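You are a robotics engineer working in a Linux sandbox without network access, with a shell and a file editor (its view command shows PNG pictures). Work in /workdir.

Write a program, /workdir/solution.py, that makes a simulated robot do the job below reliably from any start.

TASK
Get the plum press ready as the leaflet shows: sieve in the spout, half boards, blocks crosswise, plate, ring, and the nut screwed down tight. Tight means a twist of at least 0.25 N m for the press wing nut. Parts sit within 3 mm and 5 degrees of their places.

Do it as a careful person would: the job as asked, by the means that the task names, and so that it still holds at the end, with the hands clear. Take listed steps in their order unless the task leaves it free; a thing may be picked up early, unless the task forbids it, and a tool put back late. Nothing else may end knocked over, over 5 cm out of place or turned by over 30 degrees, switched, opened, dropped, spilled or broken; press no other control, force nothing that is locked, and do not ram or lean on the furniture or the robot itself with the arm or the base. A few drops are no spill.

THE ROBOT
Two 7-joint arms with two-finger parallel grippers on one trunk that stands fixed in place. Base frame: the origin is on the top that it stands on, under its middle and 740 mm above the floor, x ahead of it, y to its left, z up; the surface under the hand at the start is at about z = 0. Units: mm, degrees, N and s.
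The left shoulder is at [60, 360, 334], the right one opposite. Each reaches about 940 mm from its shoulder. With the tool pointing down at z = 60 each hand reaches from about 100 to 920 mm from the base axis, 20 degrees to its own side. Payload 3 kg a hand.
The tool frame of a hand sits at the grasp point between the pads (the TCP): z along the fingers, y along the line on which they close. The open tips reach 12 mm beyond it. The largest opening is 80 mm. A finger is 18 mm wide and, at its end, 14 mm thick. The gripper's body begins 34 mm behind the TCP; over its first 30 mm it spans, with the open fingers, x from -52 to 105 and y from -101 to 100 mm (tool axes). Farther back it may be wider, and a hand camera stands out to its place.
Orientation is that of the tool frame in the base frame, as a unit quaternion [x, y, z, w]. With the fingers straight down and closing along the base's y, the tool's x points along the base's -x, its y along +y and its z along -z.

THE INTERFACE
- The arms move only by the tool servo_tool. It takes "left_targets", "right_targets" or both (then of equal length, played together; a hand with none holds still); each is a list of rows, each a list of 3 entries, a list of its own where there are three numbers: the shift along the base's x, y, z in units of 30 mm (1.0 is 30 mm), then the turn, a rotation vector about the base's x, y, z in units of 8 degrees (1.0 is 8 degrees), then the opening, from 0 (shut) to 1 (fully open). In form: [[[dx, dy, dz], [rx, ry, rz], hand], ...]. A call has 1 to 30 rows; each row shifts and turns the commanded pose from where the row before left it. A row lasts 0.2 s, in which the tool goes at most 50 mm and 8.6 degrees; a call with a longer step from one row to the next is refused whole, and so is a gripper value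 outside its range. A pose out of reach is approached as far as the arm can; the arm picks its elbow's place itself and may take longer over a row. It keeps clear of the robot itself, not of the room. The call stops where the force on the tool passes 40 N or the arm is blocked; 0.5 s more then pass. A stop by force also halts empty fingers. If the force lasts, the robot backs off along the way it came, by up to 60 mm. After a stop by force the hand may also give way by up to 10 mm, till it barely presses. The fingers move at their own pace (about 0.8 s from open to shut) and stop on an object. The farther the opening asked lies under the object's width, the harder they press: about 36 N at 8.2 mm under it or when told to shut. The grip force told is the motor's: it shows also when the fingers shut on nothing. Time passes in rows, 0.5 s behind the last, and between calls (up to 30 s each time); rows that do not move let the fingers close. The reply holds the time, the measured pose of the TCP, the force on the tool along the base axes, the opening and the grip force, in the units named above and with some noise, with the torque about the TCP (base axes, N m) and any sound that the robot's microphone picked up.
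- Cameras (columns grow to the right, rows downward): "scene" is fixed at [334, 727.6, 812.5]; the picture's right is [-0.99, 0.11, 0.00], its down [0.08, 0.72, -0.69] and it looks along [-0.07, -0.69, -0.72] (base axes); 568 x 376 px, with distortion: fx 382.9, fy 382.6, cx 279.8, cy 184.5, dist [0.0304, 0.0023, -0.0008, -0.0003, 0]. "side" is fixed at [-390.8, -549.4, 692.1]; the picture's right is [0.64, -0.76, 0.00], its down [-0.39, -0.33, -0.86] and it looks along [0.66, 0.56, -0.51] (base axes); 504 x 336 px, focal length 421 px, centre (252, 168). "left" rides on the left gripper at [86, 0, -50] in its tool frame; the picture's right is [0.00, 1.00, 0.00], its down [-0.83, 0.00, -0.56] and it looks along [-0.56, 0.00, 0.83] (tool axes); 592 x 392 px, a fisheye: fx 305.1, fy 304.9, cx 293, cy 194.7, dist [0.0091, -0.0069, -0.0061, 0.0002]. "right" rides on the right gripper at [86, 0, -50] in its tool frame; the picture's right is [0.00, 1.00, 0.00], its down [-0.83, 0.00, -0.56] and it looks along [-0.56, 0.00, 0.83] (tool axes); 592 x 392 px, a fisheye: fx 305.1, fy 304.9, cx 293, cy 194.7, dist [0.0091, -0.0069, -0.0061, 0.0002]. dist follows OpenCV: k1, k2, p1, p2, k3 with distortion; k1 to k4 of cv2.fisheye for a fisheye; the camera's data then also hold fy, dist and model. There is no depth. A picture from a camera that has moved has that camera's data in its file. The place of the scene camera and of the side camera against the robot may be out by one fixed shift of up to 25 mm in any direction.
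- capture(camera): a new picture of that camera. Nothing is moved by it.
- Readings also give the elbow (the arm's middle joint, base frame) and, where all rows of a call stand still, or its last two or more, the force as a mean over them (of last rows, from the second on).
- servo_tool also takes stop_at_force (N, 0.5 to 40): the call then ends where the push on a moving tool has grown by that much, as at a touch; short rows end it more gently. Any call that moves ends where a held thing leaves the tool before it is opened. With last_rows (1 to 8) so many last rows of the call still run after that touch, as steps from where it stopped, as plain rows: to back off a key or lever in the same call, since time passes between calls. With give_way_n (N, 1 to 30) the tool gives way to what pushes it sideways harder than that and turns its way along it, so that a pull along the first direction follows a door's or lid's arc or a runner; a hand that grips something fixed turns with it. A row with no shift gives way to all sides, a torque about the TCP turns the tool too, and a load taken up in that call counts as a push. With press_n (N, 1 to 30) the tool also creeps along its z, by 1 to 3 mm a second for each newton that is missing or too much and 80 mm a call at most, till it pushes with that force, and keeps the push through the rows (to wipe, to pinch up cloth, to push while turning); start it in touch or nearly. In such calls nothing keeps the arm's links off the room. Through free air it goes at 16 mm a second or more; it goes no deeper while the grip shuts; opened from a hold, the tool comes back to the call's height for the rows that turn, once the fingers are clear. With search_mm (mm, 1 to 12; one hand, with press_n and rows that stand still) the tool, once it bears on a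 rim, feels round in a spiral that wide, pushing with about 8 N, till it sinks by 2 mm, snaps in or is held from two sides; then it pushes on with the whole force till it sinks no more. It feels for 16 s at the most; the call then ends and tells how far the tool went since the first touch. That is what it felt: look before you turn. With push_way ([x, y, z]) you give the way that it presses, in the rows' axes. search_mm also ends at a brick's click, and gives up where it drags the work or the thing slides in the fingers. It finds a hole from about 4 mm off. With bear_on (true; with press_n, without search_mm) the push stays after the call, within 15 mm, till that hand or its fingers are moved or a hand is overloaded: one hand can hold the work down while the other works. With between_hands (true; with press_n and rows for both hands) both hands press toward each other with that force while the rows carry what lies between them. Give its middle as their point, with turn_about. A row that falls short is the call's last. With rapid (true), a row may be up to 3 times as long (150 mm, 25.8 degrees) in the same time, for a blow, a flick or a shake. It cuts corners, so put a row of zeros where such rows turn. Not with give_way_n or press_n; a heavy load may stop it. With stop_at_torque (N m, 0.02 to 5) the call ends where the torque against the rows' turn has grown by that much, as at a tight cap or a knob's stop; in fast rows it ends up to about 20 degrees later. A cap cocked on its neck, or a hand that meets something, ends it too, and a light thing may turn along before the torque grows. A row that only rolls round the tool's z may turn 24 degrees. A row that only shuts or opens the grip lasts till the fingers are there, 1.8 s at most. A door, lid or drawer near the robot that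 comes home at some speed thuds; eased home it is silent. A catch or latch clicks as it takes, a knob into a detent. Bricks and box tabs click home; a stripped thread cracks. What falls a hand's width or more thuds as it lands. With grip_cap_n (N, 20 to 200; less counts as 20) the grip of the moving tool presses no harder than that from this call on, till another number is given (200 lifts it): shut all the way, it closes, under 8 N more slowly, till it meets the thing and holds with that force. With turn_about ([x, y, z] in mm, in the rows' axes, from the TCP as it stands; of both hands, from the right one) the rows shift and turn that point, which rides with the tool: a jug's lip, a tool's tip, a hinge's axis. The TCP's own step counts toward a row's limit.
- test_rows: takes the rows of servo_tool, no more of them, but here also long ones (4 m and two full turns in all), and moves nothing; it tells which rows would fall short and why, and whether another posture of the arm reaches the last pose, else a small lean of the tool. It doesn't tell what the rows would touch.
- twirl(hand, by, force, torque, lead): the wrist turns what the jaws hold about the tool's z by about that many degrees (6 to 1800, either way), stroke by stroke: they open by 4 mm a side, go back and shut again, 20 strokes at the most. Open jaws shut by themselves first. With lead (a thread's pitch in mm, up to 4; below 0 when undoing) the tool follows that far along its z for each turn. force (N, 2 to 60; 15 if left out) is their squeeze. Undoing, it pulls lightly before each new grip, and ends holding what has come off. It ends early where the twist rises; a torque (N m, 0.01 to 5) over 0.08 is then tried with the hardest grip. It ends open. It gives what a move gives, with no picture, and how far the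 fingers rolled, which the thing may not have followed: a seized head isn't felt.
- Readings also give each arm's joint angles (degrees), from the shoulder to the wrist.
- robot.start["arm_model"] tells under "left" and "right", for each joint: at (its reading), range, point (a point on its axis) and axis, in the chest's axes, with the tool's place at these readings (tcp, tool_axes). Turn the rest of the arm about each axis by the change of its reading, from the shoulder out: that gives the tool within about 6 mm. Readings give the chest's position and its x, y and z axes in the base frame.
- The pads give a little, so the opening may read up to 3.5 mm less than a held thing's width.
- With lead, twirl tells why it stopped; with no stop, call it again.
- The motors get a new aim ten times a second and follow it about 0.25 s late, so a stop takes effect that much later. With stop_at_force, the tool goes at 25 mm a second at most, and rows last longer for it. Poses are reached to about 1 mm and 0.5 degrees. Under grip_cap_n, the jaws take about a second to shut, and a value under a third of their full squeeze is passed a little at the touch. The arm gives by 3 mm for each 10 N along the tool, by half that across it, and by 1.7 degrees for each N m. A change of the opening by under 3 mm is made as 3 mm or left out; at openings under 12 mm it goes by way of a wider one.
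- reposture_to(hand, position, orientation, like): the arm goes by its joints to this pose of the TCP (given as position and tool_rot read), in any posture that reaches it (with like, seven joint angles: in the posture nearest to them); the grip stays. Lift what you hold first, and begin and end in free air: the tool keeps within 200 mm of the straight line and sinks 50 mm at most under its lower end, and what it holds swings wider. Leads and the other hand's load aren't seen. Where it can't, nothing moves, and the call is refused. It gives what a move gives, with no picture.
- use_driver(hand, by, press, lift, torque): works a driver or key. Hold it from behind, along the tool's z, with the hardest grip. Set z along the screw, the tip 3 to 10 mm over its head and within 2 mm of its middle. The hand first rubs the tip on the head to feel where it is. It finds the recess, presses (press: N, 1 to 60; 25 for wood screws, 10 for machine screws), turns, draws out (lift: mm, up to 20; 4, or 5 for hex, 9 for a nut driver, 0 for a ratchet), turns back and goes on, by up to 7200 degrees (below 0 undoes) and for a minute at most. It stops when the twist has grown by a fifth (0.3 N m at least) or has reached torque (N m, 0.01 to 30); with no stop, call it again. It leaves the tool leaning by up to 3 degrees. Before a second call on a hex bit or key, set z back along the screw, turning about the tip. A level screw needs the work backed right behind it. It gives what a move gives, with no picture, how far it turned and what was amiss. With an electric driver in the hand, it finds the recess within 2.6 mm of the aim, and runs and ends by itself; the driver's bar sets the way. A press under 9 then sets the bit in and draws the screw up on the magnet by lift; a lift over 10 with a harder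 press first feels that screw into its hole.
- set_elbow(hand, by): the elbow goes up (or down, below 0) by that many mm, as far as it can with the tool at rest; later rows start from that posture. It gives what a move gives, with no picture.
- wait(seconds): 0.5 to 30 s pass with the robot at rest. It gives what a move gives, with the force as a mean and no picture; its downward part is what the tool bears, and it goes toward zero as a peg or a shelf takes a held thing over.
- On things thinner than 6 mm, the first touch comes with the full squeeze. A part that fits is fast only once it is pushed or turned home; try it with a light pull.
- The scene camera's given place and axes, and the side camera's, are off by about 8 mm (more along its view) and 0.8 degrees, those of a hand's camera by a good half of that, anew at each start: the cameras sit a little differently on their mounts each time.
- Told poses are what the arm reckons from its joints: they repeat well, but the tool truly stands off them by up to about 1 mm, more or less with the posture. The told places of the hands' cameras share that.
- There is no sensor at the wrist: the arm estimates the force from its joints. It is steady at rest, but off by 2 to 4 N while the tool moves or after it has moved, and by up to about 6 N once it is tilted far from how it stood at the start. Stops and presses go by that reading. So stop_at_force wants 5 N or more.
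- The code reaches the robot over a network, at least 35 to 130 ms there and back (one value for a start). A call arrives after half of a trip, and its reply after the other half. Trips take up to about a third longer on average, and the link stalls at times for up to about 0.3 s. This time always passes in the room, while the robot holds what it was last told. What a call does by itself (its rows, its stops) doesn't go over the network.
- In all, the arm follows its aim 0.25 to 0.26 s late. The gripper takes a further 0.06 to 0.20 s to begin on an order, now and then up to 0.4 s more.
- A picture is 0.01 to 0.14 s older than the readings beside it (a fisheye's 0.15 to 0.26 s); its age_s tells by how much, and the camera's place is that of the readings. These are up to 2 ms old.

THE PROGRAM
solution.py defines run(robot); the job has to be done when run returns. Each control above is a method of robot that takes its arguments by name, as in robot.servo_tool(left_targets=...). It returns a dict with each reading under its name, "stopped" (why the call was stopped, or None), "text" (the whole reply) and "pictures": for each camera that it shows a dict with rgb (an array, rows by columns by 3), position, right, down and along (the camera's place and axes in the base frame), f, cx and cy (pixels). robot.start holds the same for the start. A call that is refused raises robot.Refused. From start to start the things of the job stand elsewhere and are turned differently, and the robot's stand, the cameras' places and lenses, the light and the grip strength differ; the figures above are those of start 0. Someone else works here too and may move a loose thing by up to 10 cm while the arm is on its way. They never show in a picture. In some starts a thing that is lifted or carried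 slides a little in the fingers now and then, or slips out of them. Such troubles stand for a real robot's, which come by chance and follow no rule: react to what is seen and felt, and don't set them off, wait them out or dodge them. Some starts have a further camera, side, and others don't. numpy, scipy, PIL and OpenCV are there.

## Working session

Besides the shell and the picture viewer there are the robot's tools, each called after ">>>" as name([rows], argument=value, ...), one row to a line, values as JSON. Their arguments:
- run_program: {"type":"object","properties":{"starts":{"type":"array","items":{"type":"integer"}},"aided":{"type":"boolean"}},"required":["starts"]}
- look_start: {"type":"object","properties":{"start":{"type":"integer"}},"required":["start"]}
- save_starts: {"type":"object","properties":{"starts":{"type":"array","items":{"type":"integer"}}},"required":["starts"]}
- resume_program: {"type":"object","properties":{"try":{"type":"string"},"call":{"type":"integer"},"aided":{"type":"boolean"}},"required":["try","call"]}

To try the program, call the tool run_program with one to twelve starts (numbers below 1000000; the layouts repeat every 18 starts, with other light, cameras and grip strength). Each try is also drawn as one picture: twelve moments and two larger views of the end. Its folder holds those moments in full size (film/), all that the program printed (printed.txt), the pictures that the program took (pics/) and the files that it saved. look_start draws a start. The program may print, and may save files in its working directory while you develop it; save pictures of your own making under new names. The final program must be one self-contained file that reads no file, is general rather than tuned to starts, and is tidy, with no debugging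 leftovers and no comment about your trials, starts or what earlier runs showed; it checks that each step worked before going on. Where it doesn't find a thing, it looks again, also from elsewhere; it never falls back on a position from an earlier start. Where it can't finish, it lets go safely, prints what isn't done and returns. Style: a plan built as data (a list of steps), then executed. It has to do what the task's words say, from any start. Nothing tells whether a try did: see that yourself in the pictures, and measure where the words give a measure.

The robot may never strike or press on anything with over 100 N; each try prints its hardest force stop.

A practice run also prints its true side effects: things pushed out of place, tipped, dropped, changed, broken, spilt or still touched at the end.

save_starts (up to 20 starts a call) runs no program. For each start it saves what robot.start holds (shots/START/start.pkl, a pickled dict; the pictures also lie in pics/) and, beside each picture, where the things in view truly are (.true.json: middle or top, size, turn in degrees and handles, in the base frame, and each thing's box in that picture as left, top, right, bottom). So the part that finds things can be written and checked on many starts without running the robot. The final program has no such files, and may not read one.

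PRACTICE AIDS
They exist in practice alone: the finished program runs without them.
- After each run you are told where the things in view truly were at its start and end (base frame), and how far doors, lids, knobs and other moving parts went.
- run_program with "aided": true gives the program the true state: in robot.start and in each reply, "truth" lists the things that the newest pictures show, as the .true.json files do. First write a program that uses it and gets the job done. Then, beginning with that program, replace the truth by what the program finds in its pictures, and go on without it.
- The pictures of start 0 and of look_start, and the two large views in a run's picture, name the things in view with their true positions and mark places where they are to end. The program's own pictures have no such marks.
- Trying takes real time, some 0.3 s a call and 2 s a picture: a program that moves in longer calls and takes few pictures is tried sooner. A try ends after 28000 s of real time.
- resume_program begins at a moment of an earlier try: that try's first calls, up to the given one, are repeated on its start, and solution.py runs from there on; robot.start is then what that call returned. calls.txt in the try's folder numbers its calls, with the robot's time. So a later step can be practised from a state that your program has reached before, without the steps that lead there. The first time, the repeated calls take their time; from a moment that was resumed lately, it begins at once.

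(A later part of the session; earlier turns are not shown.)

View /workdir/tmp/m.png

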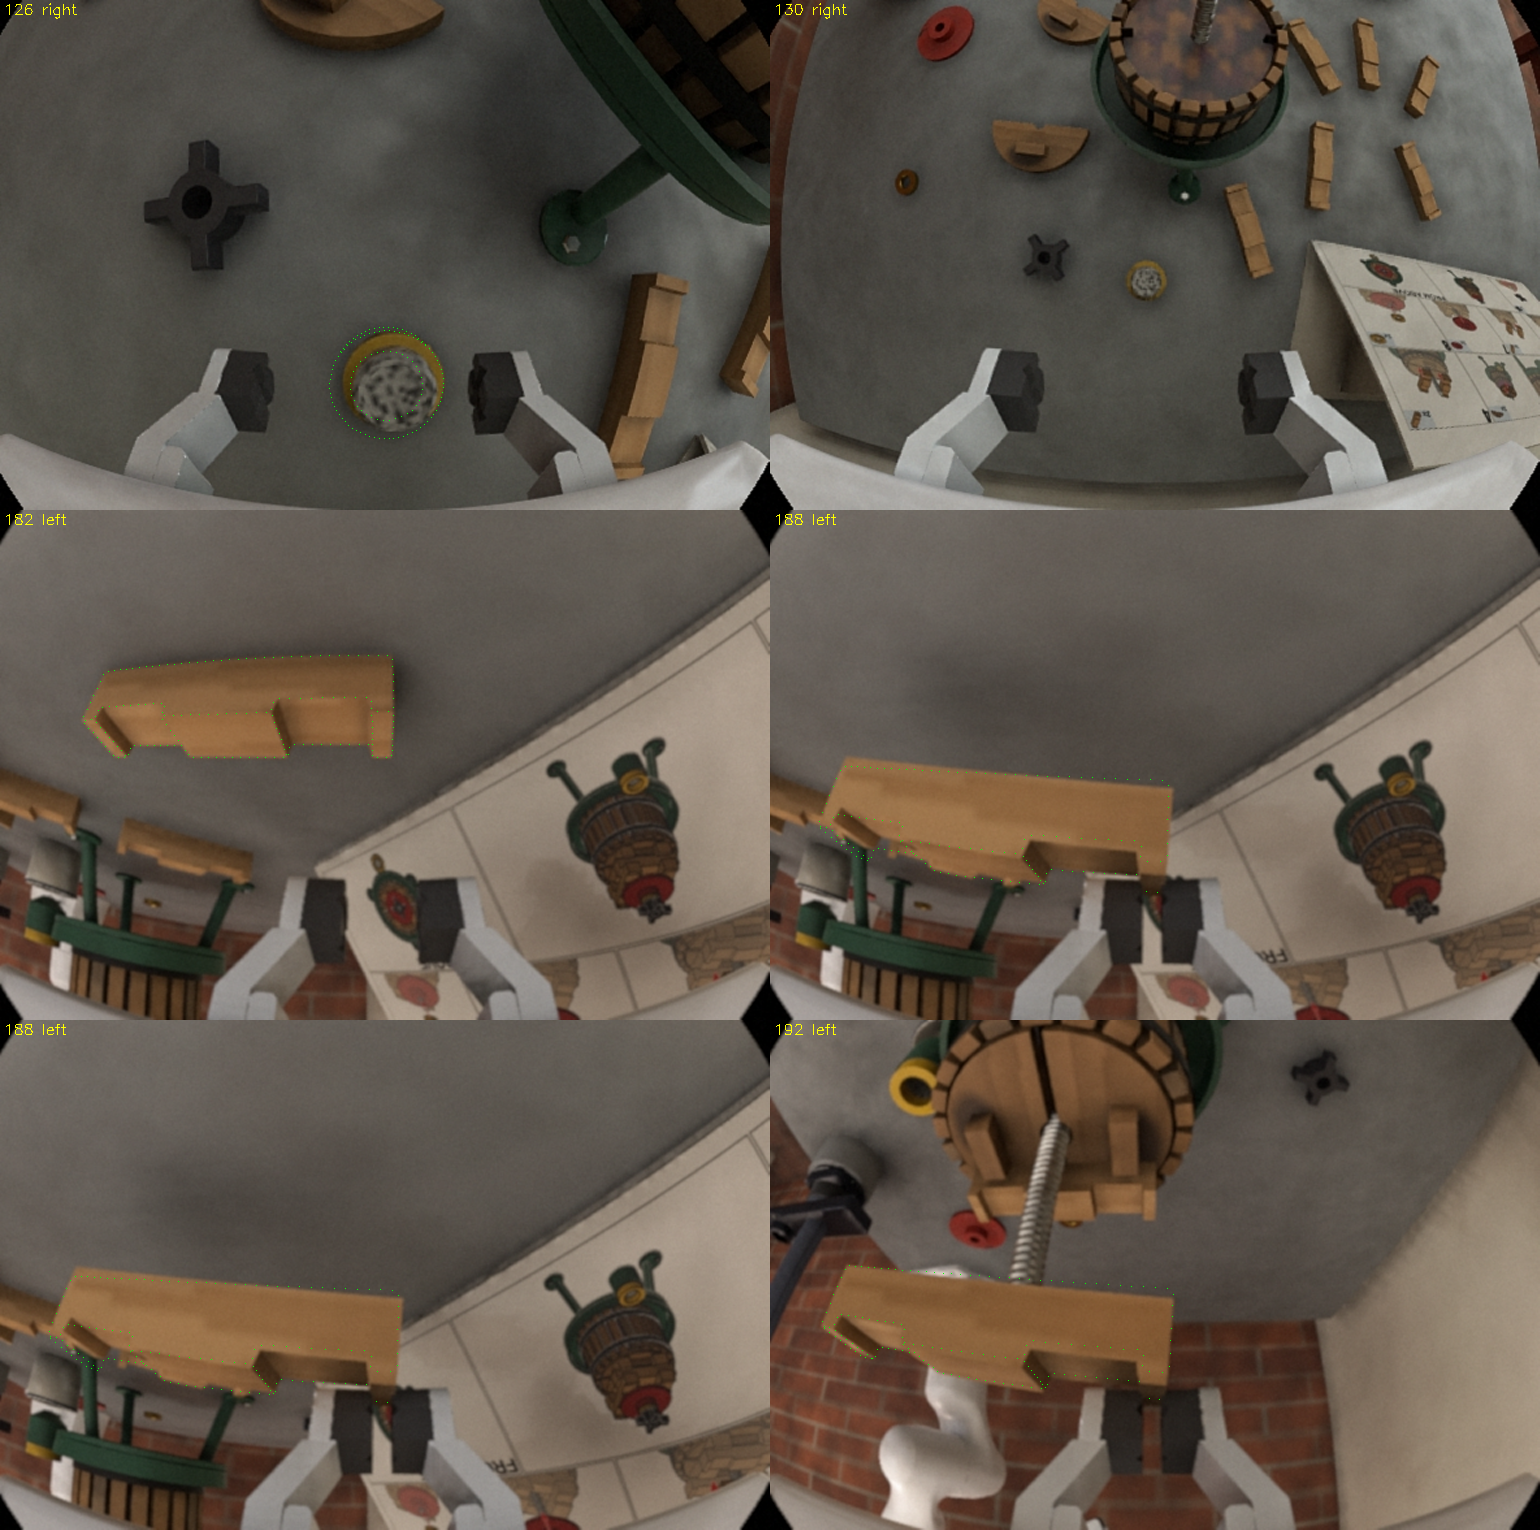

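View /workdir/tmp/m3.png

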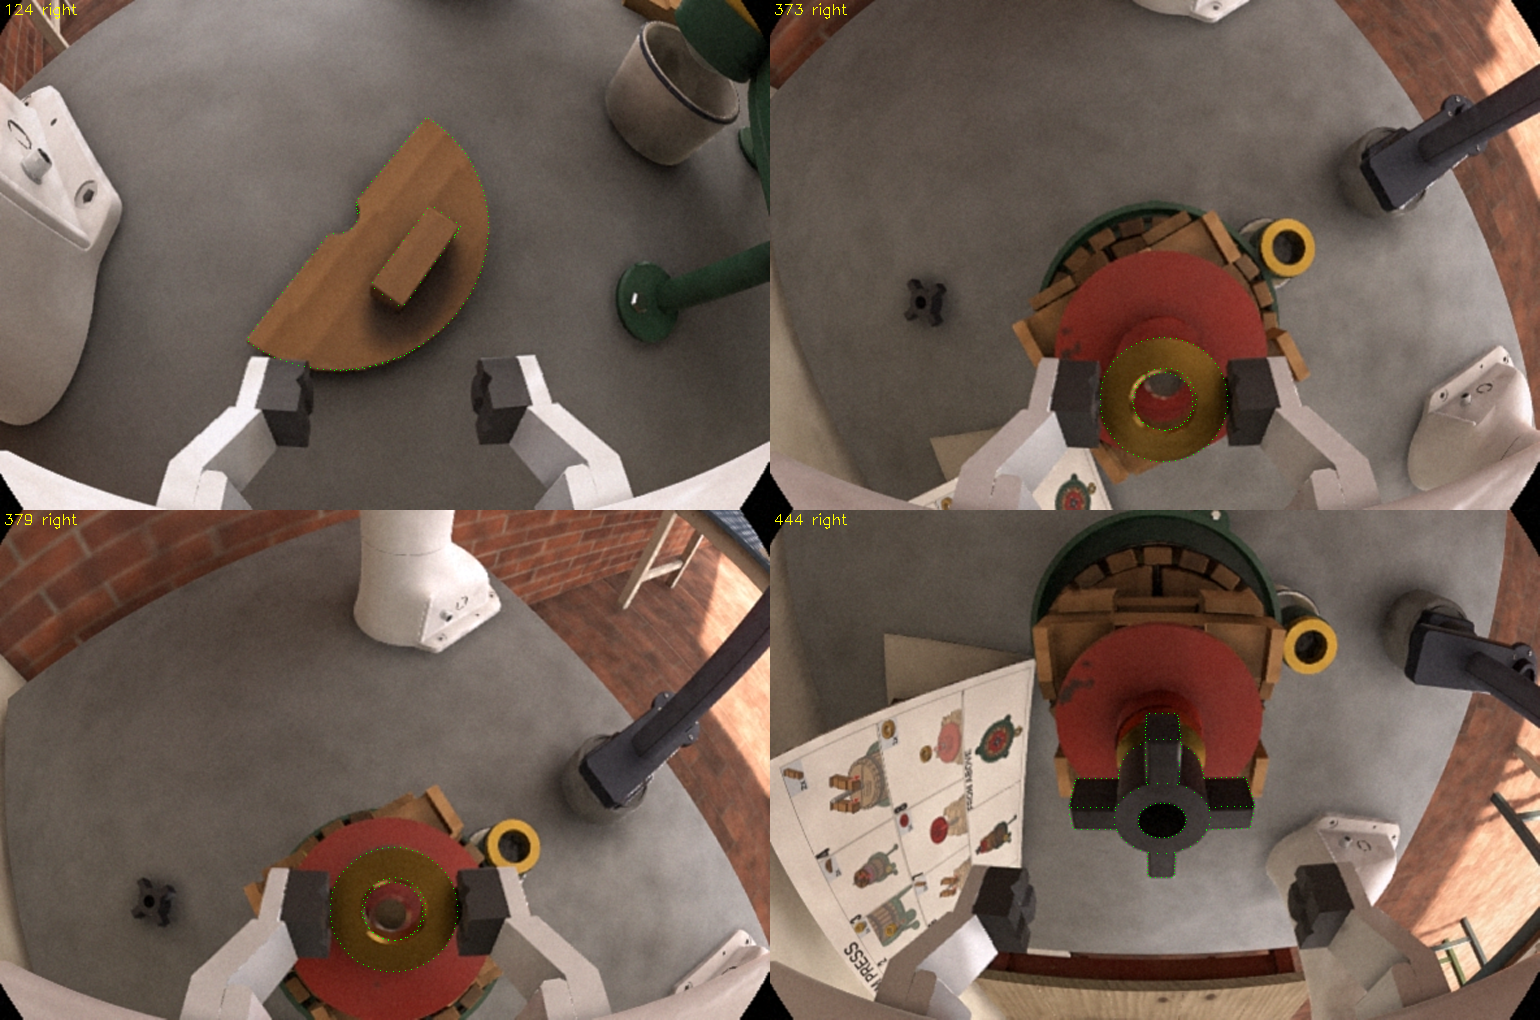

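```bash
cd /workdir && wc -l src/* && cat src/a_geometry.py src/b_shapes.py
```

```text
  216 src/a_geometry.py
  116 src/b_shapes.py
  230 src/c_vision.py
  233 src/d_motion.py
  447 src/e_task.py
 1242 total
"""Gets the plum press ready: sieve, half boards, crossed blocks, plate, ring and a tight nut.

Everything is found with the hand cameras, by fitting the edges of solid models to the pictures.
The same models keep the hands clear of things.  Units: mm, degrees, N.  Poses are 4x4 matrices.
"""
from collections import Counter
from dataclasses import dataclass
from functools import lru_cache
from itertools import product

import cv2
import numpy as np
from scipy.spatial.transform import Rotation

# ---------------------------------------------------------------- geometry


def pose(at=(0, 0, 0), yaw=0.0, tilt=0.0, roll=0.0):
    frame = np.eye(4)
    frame[:3, :3] = Rotation.from_euler("ZYX", [yaw, tilt, roll], degrees=True).as_matrix()
    frame[:3, 3] = at
    return frame


def twist(six):
    """The pose given by a shift and a rotation vector."""
    frame = np.eye(4)
    frame[:3, :3] = Rotation.from_rotvec(six[3:], degrees=True).as_matrix()
    frame[:3, 3] = six[:3]
    return frame


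def between(a, b):
    """Shift and rotation vector, in the base's axes, that lead from pose a to pose b."""
    turn = Rotation.from_matrix(b[:3, :3] @ a[:3, :3].T).as_rotvec(degrees=True)
    return b[:3, 3] - a[:3, 3], turn


def shifted(frame, x=0.0, y=0.0, z=0.0):
    return pose((x, y, z)) @ frame


def put(frame, points):
    return points @ frame[:3, :3].T + frame[:3, 3]


def norm(v):
    return np.linalg.norm(v, axis=-1)


def unit(v):
    return v / (norm(v)[..., None] + 1e-12)


def bearing(v):
    return np.degrees(np.arctan2(v[1], v[0]))


def wrap(angle, middle=0.0):
    return (angle - middle + 180) % 360 - 180 + middle


def arc(radius, start, end, count):
    a = np.radians(np.linspace(start, end, count))
    return radius * np.c_[np.cos(a), np.sin(a)]


def rect(x0, x1, y0, y1, yaw=0.0):
    return np.array([[x0, y0], [x1, y0], [x1, y1], [x0, y1]]) @ pose(yaw=yaw)[:2, :2].T


inv = np.linalg.inv
UP = np.array([0.0, 0.0, 1.0])
FAR = 60.0  # gaps wider than this are all alike


class Prism:
    """Closed outlines drawn out along z.  `show` names the edges that can be seen:
    t(op), b(ottom), u(pright)."""

    def __init__(self, loops, bottom, top, frame=None, show="tbu"):
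        self.loops = [np.array(loop, float) for loop in loops]
        self.bottom, self.top, self.show = bottom, top, show
        self.frame = np.eye(4) if frame is None else frame
        self.back = inv(self.frame)
        self.corners = np.vstack(self.loops)
        self.sides = np.vstack([np.roll(loop, -1, 0) - loop for loop in self.loops])
        self.low = np.r_[self.corners.min(0), bottom]
        self.high = np.r_[self.corners.max(0), top]

    def crossings(self, start, way):
        """For rays in the plane: how far along each side is met, and whether it is met."""
        wx, wy = self.corners[:, 0] - start[:, :1], self.corners[:, 1] - start[:, 1:2]
        ex, ey = self.sides.T
        det = way[:, :1] * ey - way[:, 1:2] * ex + 1e-15
        on_side = (wx * way[:, 1:2] - wy * way[:, :1]) / det
        return (wx * ey - wy * ex) / det, (on_side >= 0) & (on_side < 1)

    def hides(self, points, eye):
        points = put(self.back, points)
        way = put(self.back, eye) - points + 1e-7
        a, b = (self.low - points) / way, (self.high - points) / way
        enter = np.maximum(np.minimum(a, b).max(1) - 1e-6, 0)
        leave = np.minimum(np.maximum(a, b).min(1) + 1e-6, 1)
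        hidden = leave > enter
        along, met = self.crossings(points[hidden], way[hidden])
        met &= along > enter[hidden, None]
        hidden[hidden] = (met.sum(1) % 2 == 1) | (met & (along < leave[hidden, None])).any(1)
        return hidden

    def flat_distance(self, xy):
        w = xy[:, None] - self.corners
        share = np.clip((w * self.sides).sum(2) / (self.sides ** 2).sum(1), 0, 1)
        along, met = self.crossings(xy, np.array([[0.8, 0.6001]]))
        inside = (met & (along > 0)).sum(1) % 2
        return norm(w - share[..., None] * self.sides).min(1) * (1 - 2 * inside)

    def distance(self, points, exact_within):
        """Signed distance; that of the bounding box where this is large anyway."""
        points = put(self.back, points)
        beyond = np.maximum(self.low - points, points - self.high)
        gap = norm(np.maximum(beyond, 0))
        near = gap < exact_within
        both = np.c_[self.flat_distance(points[near, :2]), beyond[near, 2]]
        gap[near] = norm(np.maximum(both, 0)) + np.minimum(both.max(1), 0)
        return gap

    def edges(self, step):
        """Points on the edges: place, direction and the normals of the two faces."""
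        def spread(length):
            count = max(1, round(length / step))
            return (np.arange(count) + 0.5) / count

        rows = []
        for loop in self.loops:
            sides = np.roll(loop, -1, 0) - loop
            way = np.c_[unit(sides), np.zeros(len(loop))]
            out = np.cross(way, UP)
            for i, corner in enumerate(loop):
                for mark, z, face in (("t", self.top, UP), ("b", self.bottom, -UP)):
                    if mark in self.show:
                        rows += [[[*(corner + s * sides[i]), z], way[i], out[i], face]
                                 for s in spread(norm(sides[i]))]
                if "u" in self.show and np.cross(way[i - 1], way[i])[2] > 0:
                    rows += [[[*corner, self.bottom + s * (self.top - self.bottom)], UP, out[i - 1], out[i]]
                             for s in spread(self.top - self.bottom)]
        rows = np.array(rows, float).reshape(-1, 4, 3) @ self.frame[:3, :3].T
        rows[:, 0] += self.frame[:3, 3]
        return rows


class Tube(Prism):
    def __init__(self, radius, bore, bottom, top, at=(0, 0), show="tbu"):
        count = int(24 + 0.6 * radius)
        loops = [arc(radius, 0, 360, count)[:-1]] + [arc(bore, 360, 0, count)[:-1]] * (bore > 0)
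        super().__init__(loops, bottom, top, pose((*at, 0)), show)
        self.radius, self.bore = radius, bore or -FAR

    def flat_distance(self, xy):
        return np.maximum(norm(xy) - self.radius, self.bore - norm(xy))


class Shape:
    """A solid made of prisms, with the points of its outer edges."""

    def __init__(self, prisms, step=3.0):
        self.prisms = prisms
        rows = np.vstack([prism.edges(step) for prism in prisms])
        rounded = (rows[:, 2] * rows[:, 3]).sum(1) > 0.9
        keep = np.ones(len(rows), bool)
        for a, b in ((1, 1), (1, -1), (-1, 1)):
            beside = rows[:, 0] + 0.3 * (a * rows[:, 2] + b * rows[:, 3])
            keep &= (self.distance(beside) > 0) | (rounded & (a != b))
        self.points, self.ways, self.face_a, self.face_b = rows[keep].transpose(1, 0, 2)
        self.rounded = rounded[keep]
        hull = np.vstack([put(p.frame, np.array(list(product(*zip(p.low, p.high))))) for p in prisms])
        self.low, self.high = hull.min(0), hull.max(0)
        self.middle = (self.low + self.high) / 2

    def distance(self, points, exact_within=FAR):
        return np.min([prism.distance(points, exact_within) for prism in self.prisms], 0)

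    def hides(self, points, eye):
        return np.any([prism.hides(points, eye) for prism in self.prisms], 0)

    def visible(self, eye):
        """Indices of the edge points that show from the eye."""
        to_eye = unit(eye - self.points)
        a, b = (to_eye * self.face_a).sum(1), (to_eye * self.face_b).sum(1)
        facing = np.where(self.rounded, a * b < 0, np.maximum(a, b) > 0)
        index = np.flatnonzero(facing & (np.abs((to_eye * self.ways).sum(1)) < 0.93))
        return index[~self.hides((self.points + 0.3 * (self.face_a + self.face_b))[index], eye)]


@dataclass(eq=False)
class Body:
    shape: Shape
    pose: np.ndarray

    @property
    def middle(self):
        return put(self.pose, self.shape.middle)

    def hides(self, points, eye):
        back = inv(self.pose)
        return self.shape.hides(put(back, points), put(back, eye))

    def distance(self, points, radius=0.0):
        """The gaps between balls of this radius and the body; the wider ones are told short."""
        points = put(inv(self.pose), points)
        gap = norm(np.maximum(np.maximum(self.shape.low - points, points - self.shape.high), 0))
        near = gap < FAR + radius
        gap[near] = self.shape.distance(points[near], 30 + np.broadcast_to(radius, len(points))[near])
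        return gap - radius


# ---------------------------------------------------------------- the things

SPOUT, SPOUT_TOP, RIM, PLUMS, SPINDLE_TOP = -116.8, 102.0, 174.3, 164.0, 280.6

STAVES = Prism([rect(62, 70.8, -7.15, 7.15, 90 + k * 360 / 22) for k in range(22)], 160, RIM, show="t")
PRESS = Shape([  # the spindle is the z axis, the spout lies toward -x
    STAVES,
    Tube(72.5, 62, 90, RIM - 8, show=""),
    Tube(62, 0, 90, PLUMS, show=""),
    Prism([rect(52, 62, -1.5, 1.5, yaw) for yaw in (90, -90)], PLUMS, RIM, show=""),
    Tube(95.6, 90.5, 80, SPOUT_TOP, show="t"),
    Tube(91, 0, 78, 90, show=""),
    Tube(24, 19.2, 65, SPOUT_TOP, (SPOUT, 0), "tu"),
    Tube(34, 0, 0, 52, (SPOUT, 0), ""),
    Tube(7, 0, PLUMS, SPINDLE_TOP - 3, show="u"),
    Tube(5, 0, SPINDLE_TOP - 3, SPINDLE_TOP, show="t"),
    *[Prism([[(78, 80), (78, 60), (98, 12), (98, 0), (129, 0), (129, 16), (116, 20), (96, 80)]],
            -15, 15, pose(yaw=yaw, roll=90), "") for yaw in (0, 120, -120)],
])
LEAFLET = Shape([Prism([[(0, 0), (193, 0), (134, 265)]], -210, 210, pose(roll=90))], 12)
MAST = Shape([
    Tube(47, 0, 0, 115),
    Prism([rect(-80, 65, -30, 30)], 85, 115),
    Prism([rect(-20, 20, -20, 20)], 0, 800, pose((-10, 0, 100), tilt=-10)),
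], 30)
ARM_FOOT = Shape([Tube(72, 0, 0, 420), Prism([rect(-150, 40, -98, 98)], 0, 20)], 30)

SIEVE = Shape([Tube(22, 14, 18, 29), Tube(15, 0, 0, 18, show="")], 2)
BOARD = Shape([
    Prism([np.vstack([arc(60, -87.1, 87.1, 40), arc(9, 70.5, -70.5, 7)])], 0, 14),
    Prism([rect(30, 43, -18, 18)], 14, 28),
])
BLOCK = Shape([Prism([[(-52, 0), (52, 0), (52, 22), (46, 22), (46, 17), (18, 17), (18, 22),
                       (-18, 22), (-18, 17), (-46, 17), (-46, 22), (-52, 22)]], -12, 12, pose(roll=90))])
PLATE = Shape([Tube(45, 8, 0, 7), Tube(18, 8, 7, 21)])
RING = Shape([Tube(17, 8.5, 0, 9)], 2)
NUT = Shape([Tube(15, 7.5, 0, 24), Prism([rect(13.5, 29, -4.75, 4.75, 90 * k) for k in range(4)], 8, 23)], 2)


@dataclass(frozen=True)
class Grip:
    """A way to take a part, in its frame: the jaws close across one of the `headings` at `spot`,
    where the lowest corner of the fingers comes to lie, or `along` further toward the heading."""
    spot: tuple
    width: float
    headings: tuple = (0,)
    alongs: tuple = (0,)
    tilts: tuple = (0, 10, 20, 30, 38, 45, 52, -15, -30)
    skews: tuple = (0,)  # how far the jaws may stand askew, turning the part as they shut
    risk: float = 0.0


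@dataclass(frozen=True)
class Kind:
    name: str
    shape: Shape
    colour: str
    count: int
    period: int  # the turn about its own z after which it looks the same; 0 if it is round
    grips: tuple


SKEWS = (0, 12, -12, 24, -24, 36, -36)
KINDS = {kind.name: kind for kind in (
    Kind("sieve", SIEVE, "warm", 1, 0, (Grip((0, 0, 19.5), 44),)),
    Kind("board", BOARD, "warm", 2, 360, (
        Grip((36.5, 0, 16), 14, (90, -90), (0, 4, 8, 13), skews=SKEWS),
        Grip((36.5, 0, 16), 38, (0, 180), skews=SKEWS[:3]))),
    Kind("block", BLOCK, "warm", 6, 180, (
        Grip((0, 0, 8), 24, (0,), (0, 14, 22.5, 27, 35, 42, 47), skews=SKEWS),
        *[Grip((x, 0, 18), width, (90, -90), (0,), (0, 12, 25, -12, -25), SKEWS[:3], risk)
          for x, width, risk in ((0, 36, 2), (49, 6, 4))])),
    Kind("plate", PLATE, "red", 1, 0, (Grip((0, 0, 8.5), 36),)),
    Kind("ring", RING, "warm", 1, 0, (Grip((0, 0, 1.5), 34, tilts=(0, 10, 20, 30, 40, -15)),)),
    Kind("nut", NUT, "dark", 1, 90, (Grip((0, 0, 5), 58),)),
)}


@dataclass(eq=False)
class Part(Body):
    kind: Kind
    fit: float = 0.0


# The gripper, in its tool frame.
DOWN = pose(tilt=180)
CAMERA = pose((86, 0, -50), yaw=90, roll=-34.24)


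@lru_cache(maxsize=None)
def gripper(opening):
    w = opening / 2
    finger = [(w, 12), (w, -7), (w + 10, -22), (w + 10, -35), (w + 26, -35), (w + 26, -24), (w + 14, -6), (w + 14, 12)]
    return Shape([
        *[Prism([finger], -9, 9, pose(yaw=yaw, roll=90)) for yaw in (90, -90)],
        Prism([[(-19, -34), (-26, -100), (26, -100), (19, -34)]], -101, 101, pose(roll=90)),
    ], 4)


@lru_cache(maxsize=None)
def hand_balls(opening):
    """The hand with its camera and wrist as rows of x, y, z and radius."""
    def line(a, b, radius, count):
        return np.c_[np.linspace(a, b, count), np.full(count, radius)]

    fittings = Shape([Prism([rect(-52, -20, -18, 18)], -79, -44),
                      Prism([rect(-12.5, 12.5, -12.5, 12.5)], -29, -4, CAMERA)], 6)
    points = np.vstack([gripper(opening).points, fittings.points])
    return np.vstack([
        np.c_[points, np.zeros(len(points))],
        line((0, -82, -53), (0, 82, -53), 19, 15), line((0, -76, -80), (0, 76, -80), 25, 11),
        line((0, -70, -118), (0, 70, -118), 32, 8), line((0, 0, -150), (0, 0, -230), 48, 4),
        line((-36, 0, -60), (-36, 0, -64), 16, 2), line((20, 0, -66), (95, 0, -64), 10, 9),
    ])
```

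```bash
cd /workdir && cat src/c_vision.py
```

```text
# ---------------------------------------------------------------- vision

CELL = 2.5  # size of a cell of the top views in which things are searched for
AREA = np.array([-100.0, -800.0]), np.array([850.0, 800.0])


def ramp(value, low, high):
    return np.clip((value - low) / (high - low), 0, 1)


class View:
    """A fisheye picture from a hand.  `mount` is that hand's camera error, shared by its views."""

    def __init__(self, picture, mount, opening):
        axes = np.array([picture["right"], picture["down"], picture["along"]]).T
        self.told = pose(picture["position"])
        self.told[:3, :3] = Rotation.from_matrix(axes).as_matrix()
        self.mount = mount
        self.gripper = Body(gripper(round(opening)), self.told @ inv(CAMERA))
        self.focal = np.array([picture["f"], picture["fy"]])
        self.centre = np.array([picture["cx"], picture["cy"]])
        self.lens = np.r_[picture["dist"][::-1], 1]
        self.size = np.array(picture["rgb"].shape[1::-1])
        self.rgb = picture["rgb"].astype(np.float32) + 4
        middle = self.rgb[20:260, 60:-60].reshape(-1, 3)
        pale = np.ptp(middle, axis=1) / middle.max(1)
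        self.rgb /= np.median(middle[pale <= np.quantile(pale, 0.5)], 0)
        mix = np.array([[0.3, 0.35, 0.15], [0.7, 0, -0.7], [0.4, -0.8, 0.4]], np.float32)
        self.contrast = 110 * self.rgb @ mix.T
        self.colours = self.sort_colours()

    def sort_colours(self):
        rgb = cv2.GaussianBlur(self.rgb, (0, 0), 0.8)
        light = rgb.mean(2)
        r, g, b = np.moveaxis(rgb / (3 * light[..., None]), 2, 0)
        around = cv2.medianBlur(np.clip(100 * light, 1, 255).astype(np.uint8), 91) / 100
        red, warm, green = ramp(r - g, 0.13, 0.21), ramp(r - b, 0.04, 0.12), ramp(g - r, 0.025, 0.065)
        return {"red": red, "warm": warm * (1 - red), "green": green,
                "dark": ramp(light / around, 0.82, 0.62) * (1 - warm) * (1 - green),
                "white": ramp(light, 1.1, 1.4) * (1 - ramp(r - b, 0.1, 0.16))}

    @property
    def eye(self):
        return (self.told @ self.mount)[:3, 3]

    def project(self, points, nudge=np.eye(4)):
        p = put(inv(self.told @ self.mount @ nudge), points)
        radius = norm(p[..., :2]) + 1e-9
        angle = np.minimum(np.arctan2(radius, p[..., 2]), 1.3)
        return p[..., :2] * (angle * np.polyval(self.lens, angle ** 2) / radius)[..., None] * self.focal + self.centre

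    def inside(self, pixels):
        return ((pixels > 5) & (pixels < self.size - 6)).all(-1) & (norm(pixels - self.centre) < 305)

    def shows(self, points, hiders=()):
        clear = self.inside(self.project(points))
        for body in (self.gripper, *hiders):
            clear[clear] = ~body.hides(points[clear], self.eye)
        return clear

    def overlooks(self, point):
        return unit(self.eye - point)[2] > 0.72

    def sample(self, image, points):
        return cv2.remap(image.astype(np.float32), self.project(points).astype(np.float32), None, cv2.INTER_LINEAR)

    def top_view(self, colour, z, hiders):
        """+1 where the level z shows the colour, -1 where it shows another, 0 where it is unseen."""
        def level(cell):
            x, y = np.meshgrid(*[np.arange(a, b, cell) for a, b in zip(*AREA)], indexing="ij")
            return np.stack([x, y, np.full_like(x, z)], -1)

        coarse, fine = level(4 * CELL), level(CELL)
        seen = self.shows(coarse.reshape(-1, 3) + [1.5 * CELL, 1.5 * CELL, 0], hiders).reshape(coarse.shape[:2])
        return (2 * self.sample(self.colours[colour], fine) - 1) * np.kron(seen, np.ones((4, 4), np.float32))

    def find_edges(self, body, sweep, reach, hiders):
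        """Looks across each visible edge of the body for a strong edge in the picture: all together
        may lie `sweep` pixels off, each one `reach` more.  Gives the edge points, the pixels found,
        the edges' normals, how far each find strays from the others, and its strength."""
        shape = body.shape
        index = shape.visible(put(inv(body.pose), self.eye))
        outside = shape.points[index] + 0.3 * (shape.face_a[index] + shape.face_b[index])
        index = index[self.shows(put(body.pose, outside), hiders)]
        if len(index) < 10:
            return None
        points, rows = shape.points[index], np.arange(len(index))
        pixels = self.project(put(body.pose, points))
        along = unit(self.project(put(body.pose, points + 0.3 * shape.ways[index])) - pixels)
        across = along[:, ::-1] * [1, -1]

        steps = np.arange(-sweep - reach - 1.5, sweep + reach + 1.51, 0.5)
        line = pixels[:, None] + steps[:, None] * across[:, None]
        profile = np.mean([cv2.remap(self.contrast, (line + k * along[:, None]).astype(np.float32), None,
                                     cv2.INTER_CUBIC, borderMode=cv2.BORDER_REPLICATE) for k in (-1, 0, 1)], 0)
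        slope = norm(profile[:, 4:] + profile[:, 3:-1] - profile[:, 1:-3] - profile[:, :-4]) / 2
        steps = steps[2:-2]

        shifts = np.array(list(product(np.arange(-sweep, sweep + 1), repeat=2)))
        offsets = shifts[norm(shifts) <= sweep] @ across.T
        votes = np.sqrt(slope)[rows, np.round(2 * (offsets - steps[0])).astype(int)].sum(1)
        common = offsets[votes.argmax()]

        stray = steps[1:-1] - common[:, None]
        peak = (slope[:, 1:-1] >= slope[:, :-2]) & (slope[:, 1:-1] > slope[:, 2:]) & (np.abs(stray) <= reach)
        best = (peak * slope[:, 1:-1] / (1 + (stray / (0.6 * reach)) ** 2)).argmax(1)
        a, b, c = (slope[rows, best + k] for k in range(3))
        offset = steps[best + 1] + 0.25 * np.clip((a - c) / (a - 2 * b + c - 1e-6), -1, 1)
        return points, pixels + offset[:, None] * across, across, offset - common, b * peak.any(1)


def settle(views, body, slack, sweep, hiders=(), about=None, calibrate=False):
    """Moves the body till its edges lie on those in the pictures, and tells which share of them do.
    `slack` is the doubt in its six freedoms, taken in the frame `about`.  With `calibrate`
    the mount of the views' camera is fitted too."""
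    about = pose(body.middle) if about is None else about
    held = inv(about) @ body.pose
    doubt = np.r_[slack, np.multiply([5, 5, 5, 0.5, 0.5, 0.5], calibrate)] / 2
    free = np.flatnonzero(doubt)
    moved, probes = np.zeros(12), np.eye(12)[free] * 0.01
    for sweep, reach in ((sweep, 5), (sweep // 2, 4), (sweep // 3, 4), (0, 3), (0, 3), (0, 2), (0, 2)):
        matrix, vector = np.diag(doubt[free] ** -2), moved[free] / doubt[free] ** 2
        matched = []
        for view in views:
            edges = view.find_edges(body, sweep, reach, hiders)
            if edges is None:
                continue
            points, found, across, stray, strength = edges

            def misses(change):
                where = about @ twist((moved + change)[:6]) @ held
                return ((view.project(put(where, points), twist(change[6:])) - found) * across).sum(1)

            miss = misses(np.zeros(12))
            slopes = np.array([(misses(probe) - miss) / 0.01 for probe in probes])
            weight = ramp(strength, 4, 19) / (1 + (stray / (0.3 * reach)) ** 2)
            matrix, vector = matrix + (slopes * weight) @ slopes.T, vector + slopes @ (weight * miss)
            matched += list((strength > 7) & (np.abs(miss) < 1))
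        step = np.zeros(12)
        step[free] = -np.linalg.solve(matrix, vector)
        moved += step
        body.pose = about @ twist(moved[:6]) @ held
        views[0].mount[:] = views[0].mount @ twist(step[6:])
    return sum(matched) / max(len(matched), 30)


def grid(half):
    axis = np.arange(-half, half + 0.1, CELL)
    return np.meshgrid(axis, axis, indexing="ij")


def stencil(inside, outside=None):
    """Weights that add up to 1 over a top view with the colour inside and without it outside."""
    if outside is None:
        gap = CELL * cv2.distanceTransform((~inside).astype(np.uint8), cv2.DIST_L2, 5)
        outside = (gap > 4) & (gap < 12)
    return (0.5 * inside / inside.sum() - 0.5 * outside / outside.sum()).astype(np.float32)


def matches(layers, yaws, least, spacing):
    """The poses at which the stencils of the (top view, stencil) layers fit best, best first."""
    best, best_yaw = -1.0, 0.0
    for yaw in yaws:
        score = 0
        for top_view, weights in layers:
            middle = (len(weights) - 1) / 2
            turned = cv2.warpAffine(weights, cv2.getRotationMatrix2D((middle, middle), yaw, 1), weights.shape)
            score += cv2.filter2D(top_view, -1, turned, borderType=cv2.BORDER_CONSTANT) / len(layers)
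        best, best_yaw = np.maximum(best, score), np.where(score > best, yaw, best_yaw)
    peaks = (best > least) & (best >= cv2.dilate(best, np.ones((int(spacing / CELL) | 1,) * 2)))
    cells = sorted(map(tuple, np.argwhere(peaks)), key=lambda cell: -best[cell])
    return [pose((*(AREA[0] + CELL * np.array(cell)), 0), best_yaw[cell]) for cell in cells]


def pooled(views, colour, z, hiders):
    layers = [view.top_view(colour, z, hiders) for view in views]
    return (np.sum(layers, 0) / np.maximum(np.count_nonzero(layers, axis=0), 1)).astype(np.float32)


def find_press(views, hiders):
    """Matches the ring of staves and the green tray with its spout."""
    x, y = grid(160)
    staves = np.abs(np.hypot(x, y) - 64) < 7
    tray = (np.abs(np.hypot(x, y) - 89) < 7) | (np.hypot(x - SPOUT, y) < 24)
    layers = [(pooled(views, "warm", RIM, hiders), stencil(staves)),
              (pooled(views, "green", SPOUT_TOP, hiders), stencil(tray))]
    found = matches(layers, range(0, 360, 6), 0.17, 100)
    return Body(PRESS, found[0]) if found else None


def find_leaflet(views, hiders):
    """Matches the foot and the two ends of the leaflet's white, sloping face."""
    x, y = grid(250)
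    foot = stencil((np.abs(x - 12) < 10) & (np.abs(y) < 210), (np.abs(x + 12) < 10) & (np.abs(y) < 210))
    layers = [(pooled(views, "white", 5, hiders), foot)] * 3
    for z in (30, 70, 120):
        level = np.abs(x - z / 2 - 5) < 10
        ends = stencil(level & (np.abs(np.abs(y) - 198) < 12), level & (np.abs(np.abs(y) - 224) < 12))
        layers.append((pooled(views, "white", z, hiders), ends))
    found = [Body(LEAFLET, place) for place in matches(layers, range(-60, 61, 3), 0.2, 40)[:6]]
    fits = [settle(views, body, [10, 10, 0, 0, 0, 4], 9, hiders) for body in found]
    return found[np.argmax(fits)] if found and max(fits) > 0.5 else None


def resting(kind, rest):
    """The pose of a part that lies on the table at the origin, turned by (tilt, roll)."""
    turn = pose(tilt=rest[0], roll=rest[1])
    lowest = min(put(turn, kind.shape.points)[:, 2].min(), 0)
    return shifted(turn, *-put(turn, kind.shape.middle)[:2], -lowest)


@lru_cache(maxsize=None)
def footprint(kind, rest):
    x, y = grid(85)
    below = np.c_[x.ravel(), y.ravel(), np.full(x.size, -1)]
    return stencil(Body(kind.shape, resting(kind, rest)).hides(below, 1e4 * UP).reshape(x.shape))


def find_parts(view, kind, hiders, rest=(0, 0)):
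    """Everything on the table, not too far aside of the camera, that is like this kind of part."""
    lying = resting(kind, rest)
    top_view = view.top_view(kind.colour, 1.3 * put(lying, kind.shape.middle)[2], hiders)
    places = matches([(top_view, footprint(kind, rest))], range(0, kind.period or 1, 10), 0.4, 20)
    parts = [Part(kind.shape, place @ lying, kind) for place in places if view.overlooks(place[:3, 3])]
    parts = parts[:kind.count + 4]
    for part in parts:
        part.fit = settle([view], part, [8, 8, 0, 0, 0, 15 * (kind.period > 0)], 6, hiders)
    return [part for part in parts if part.fit > 0.7]
```

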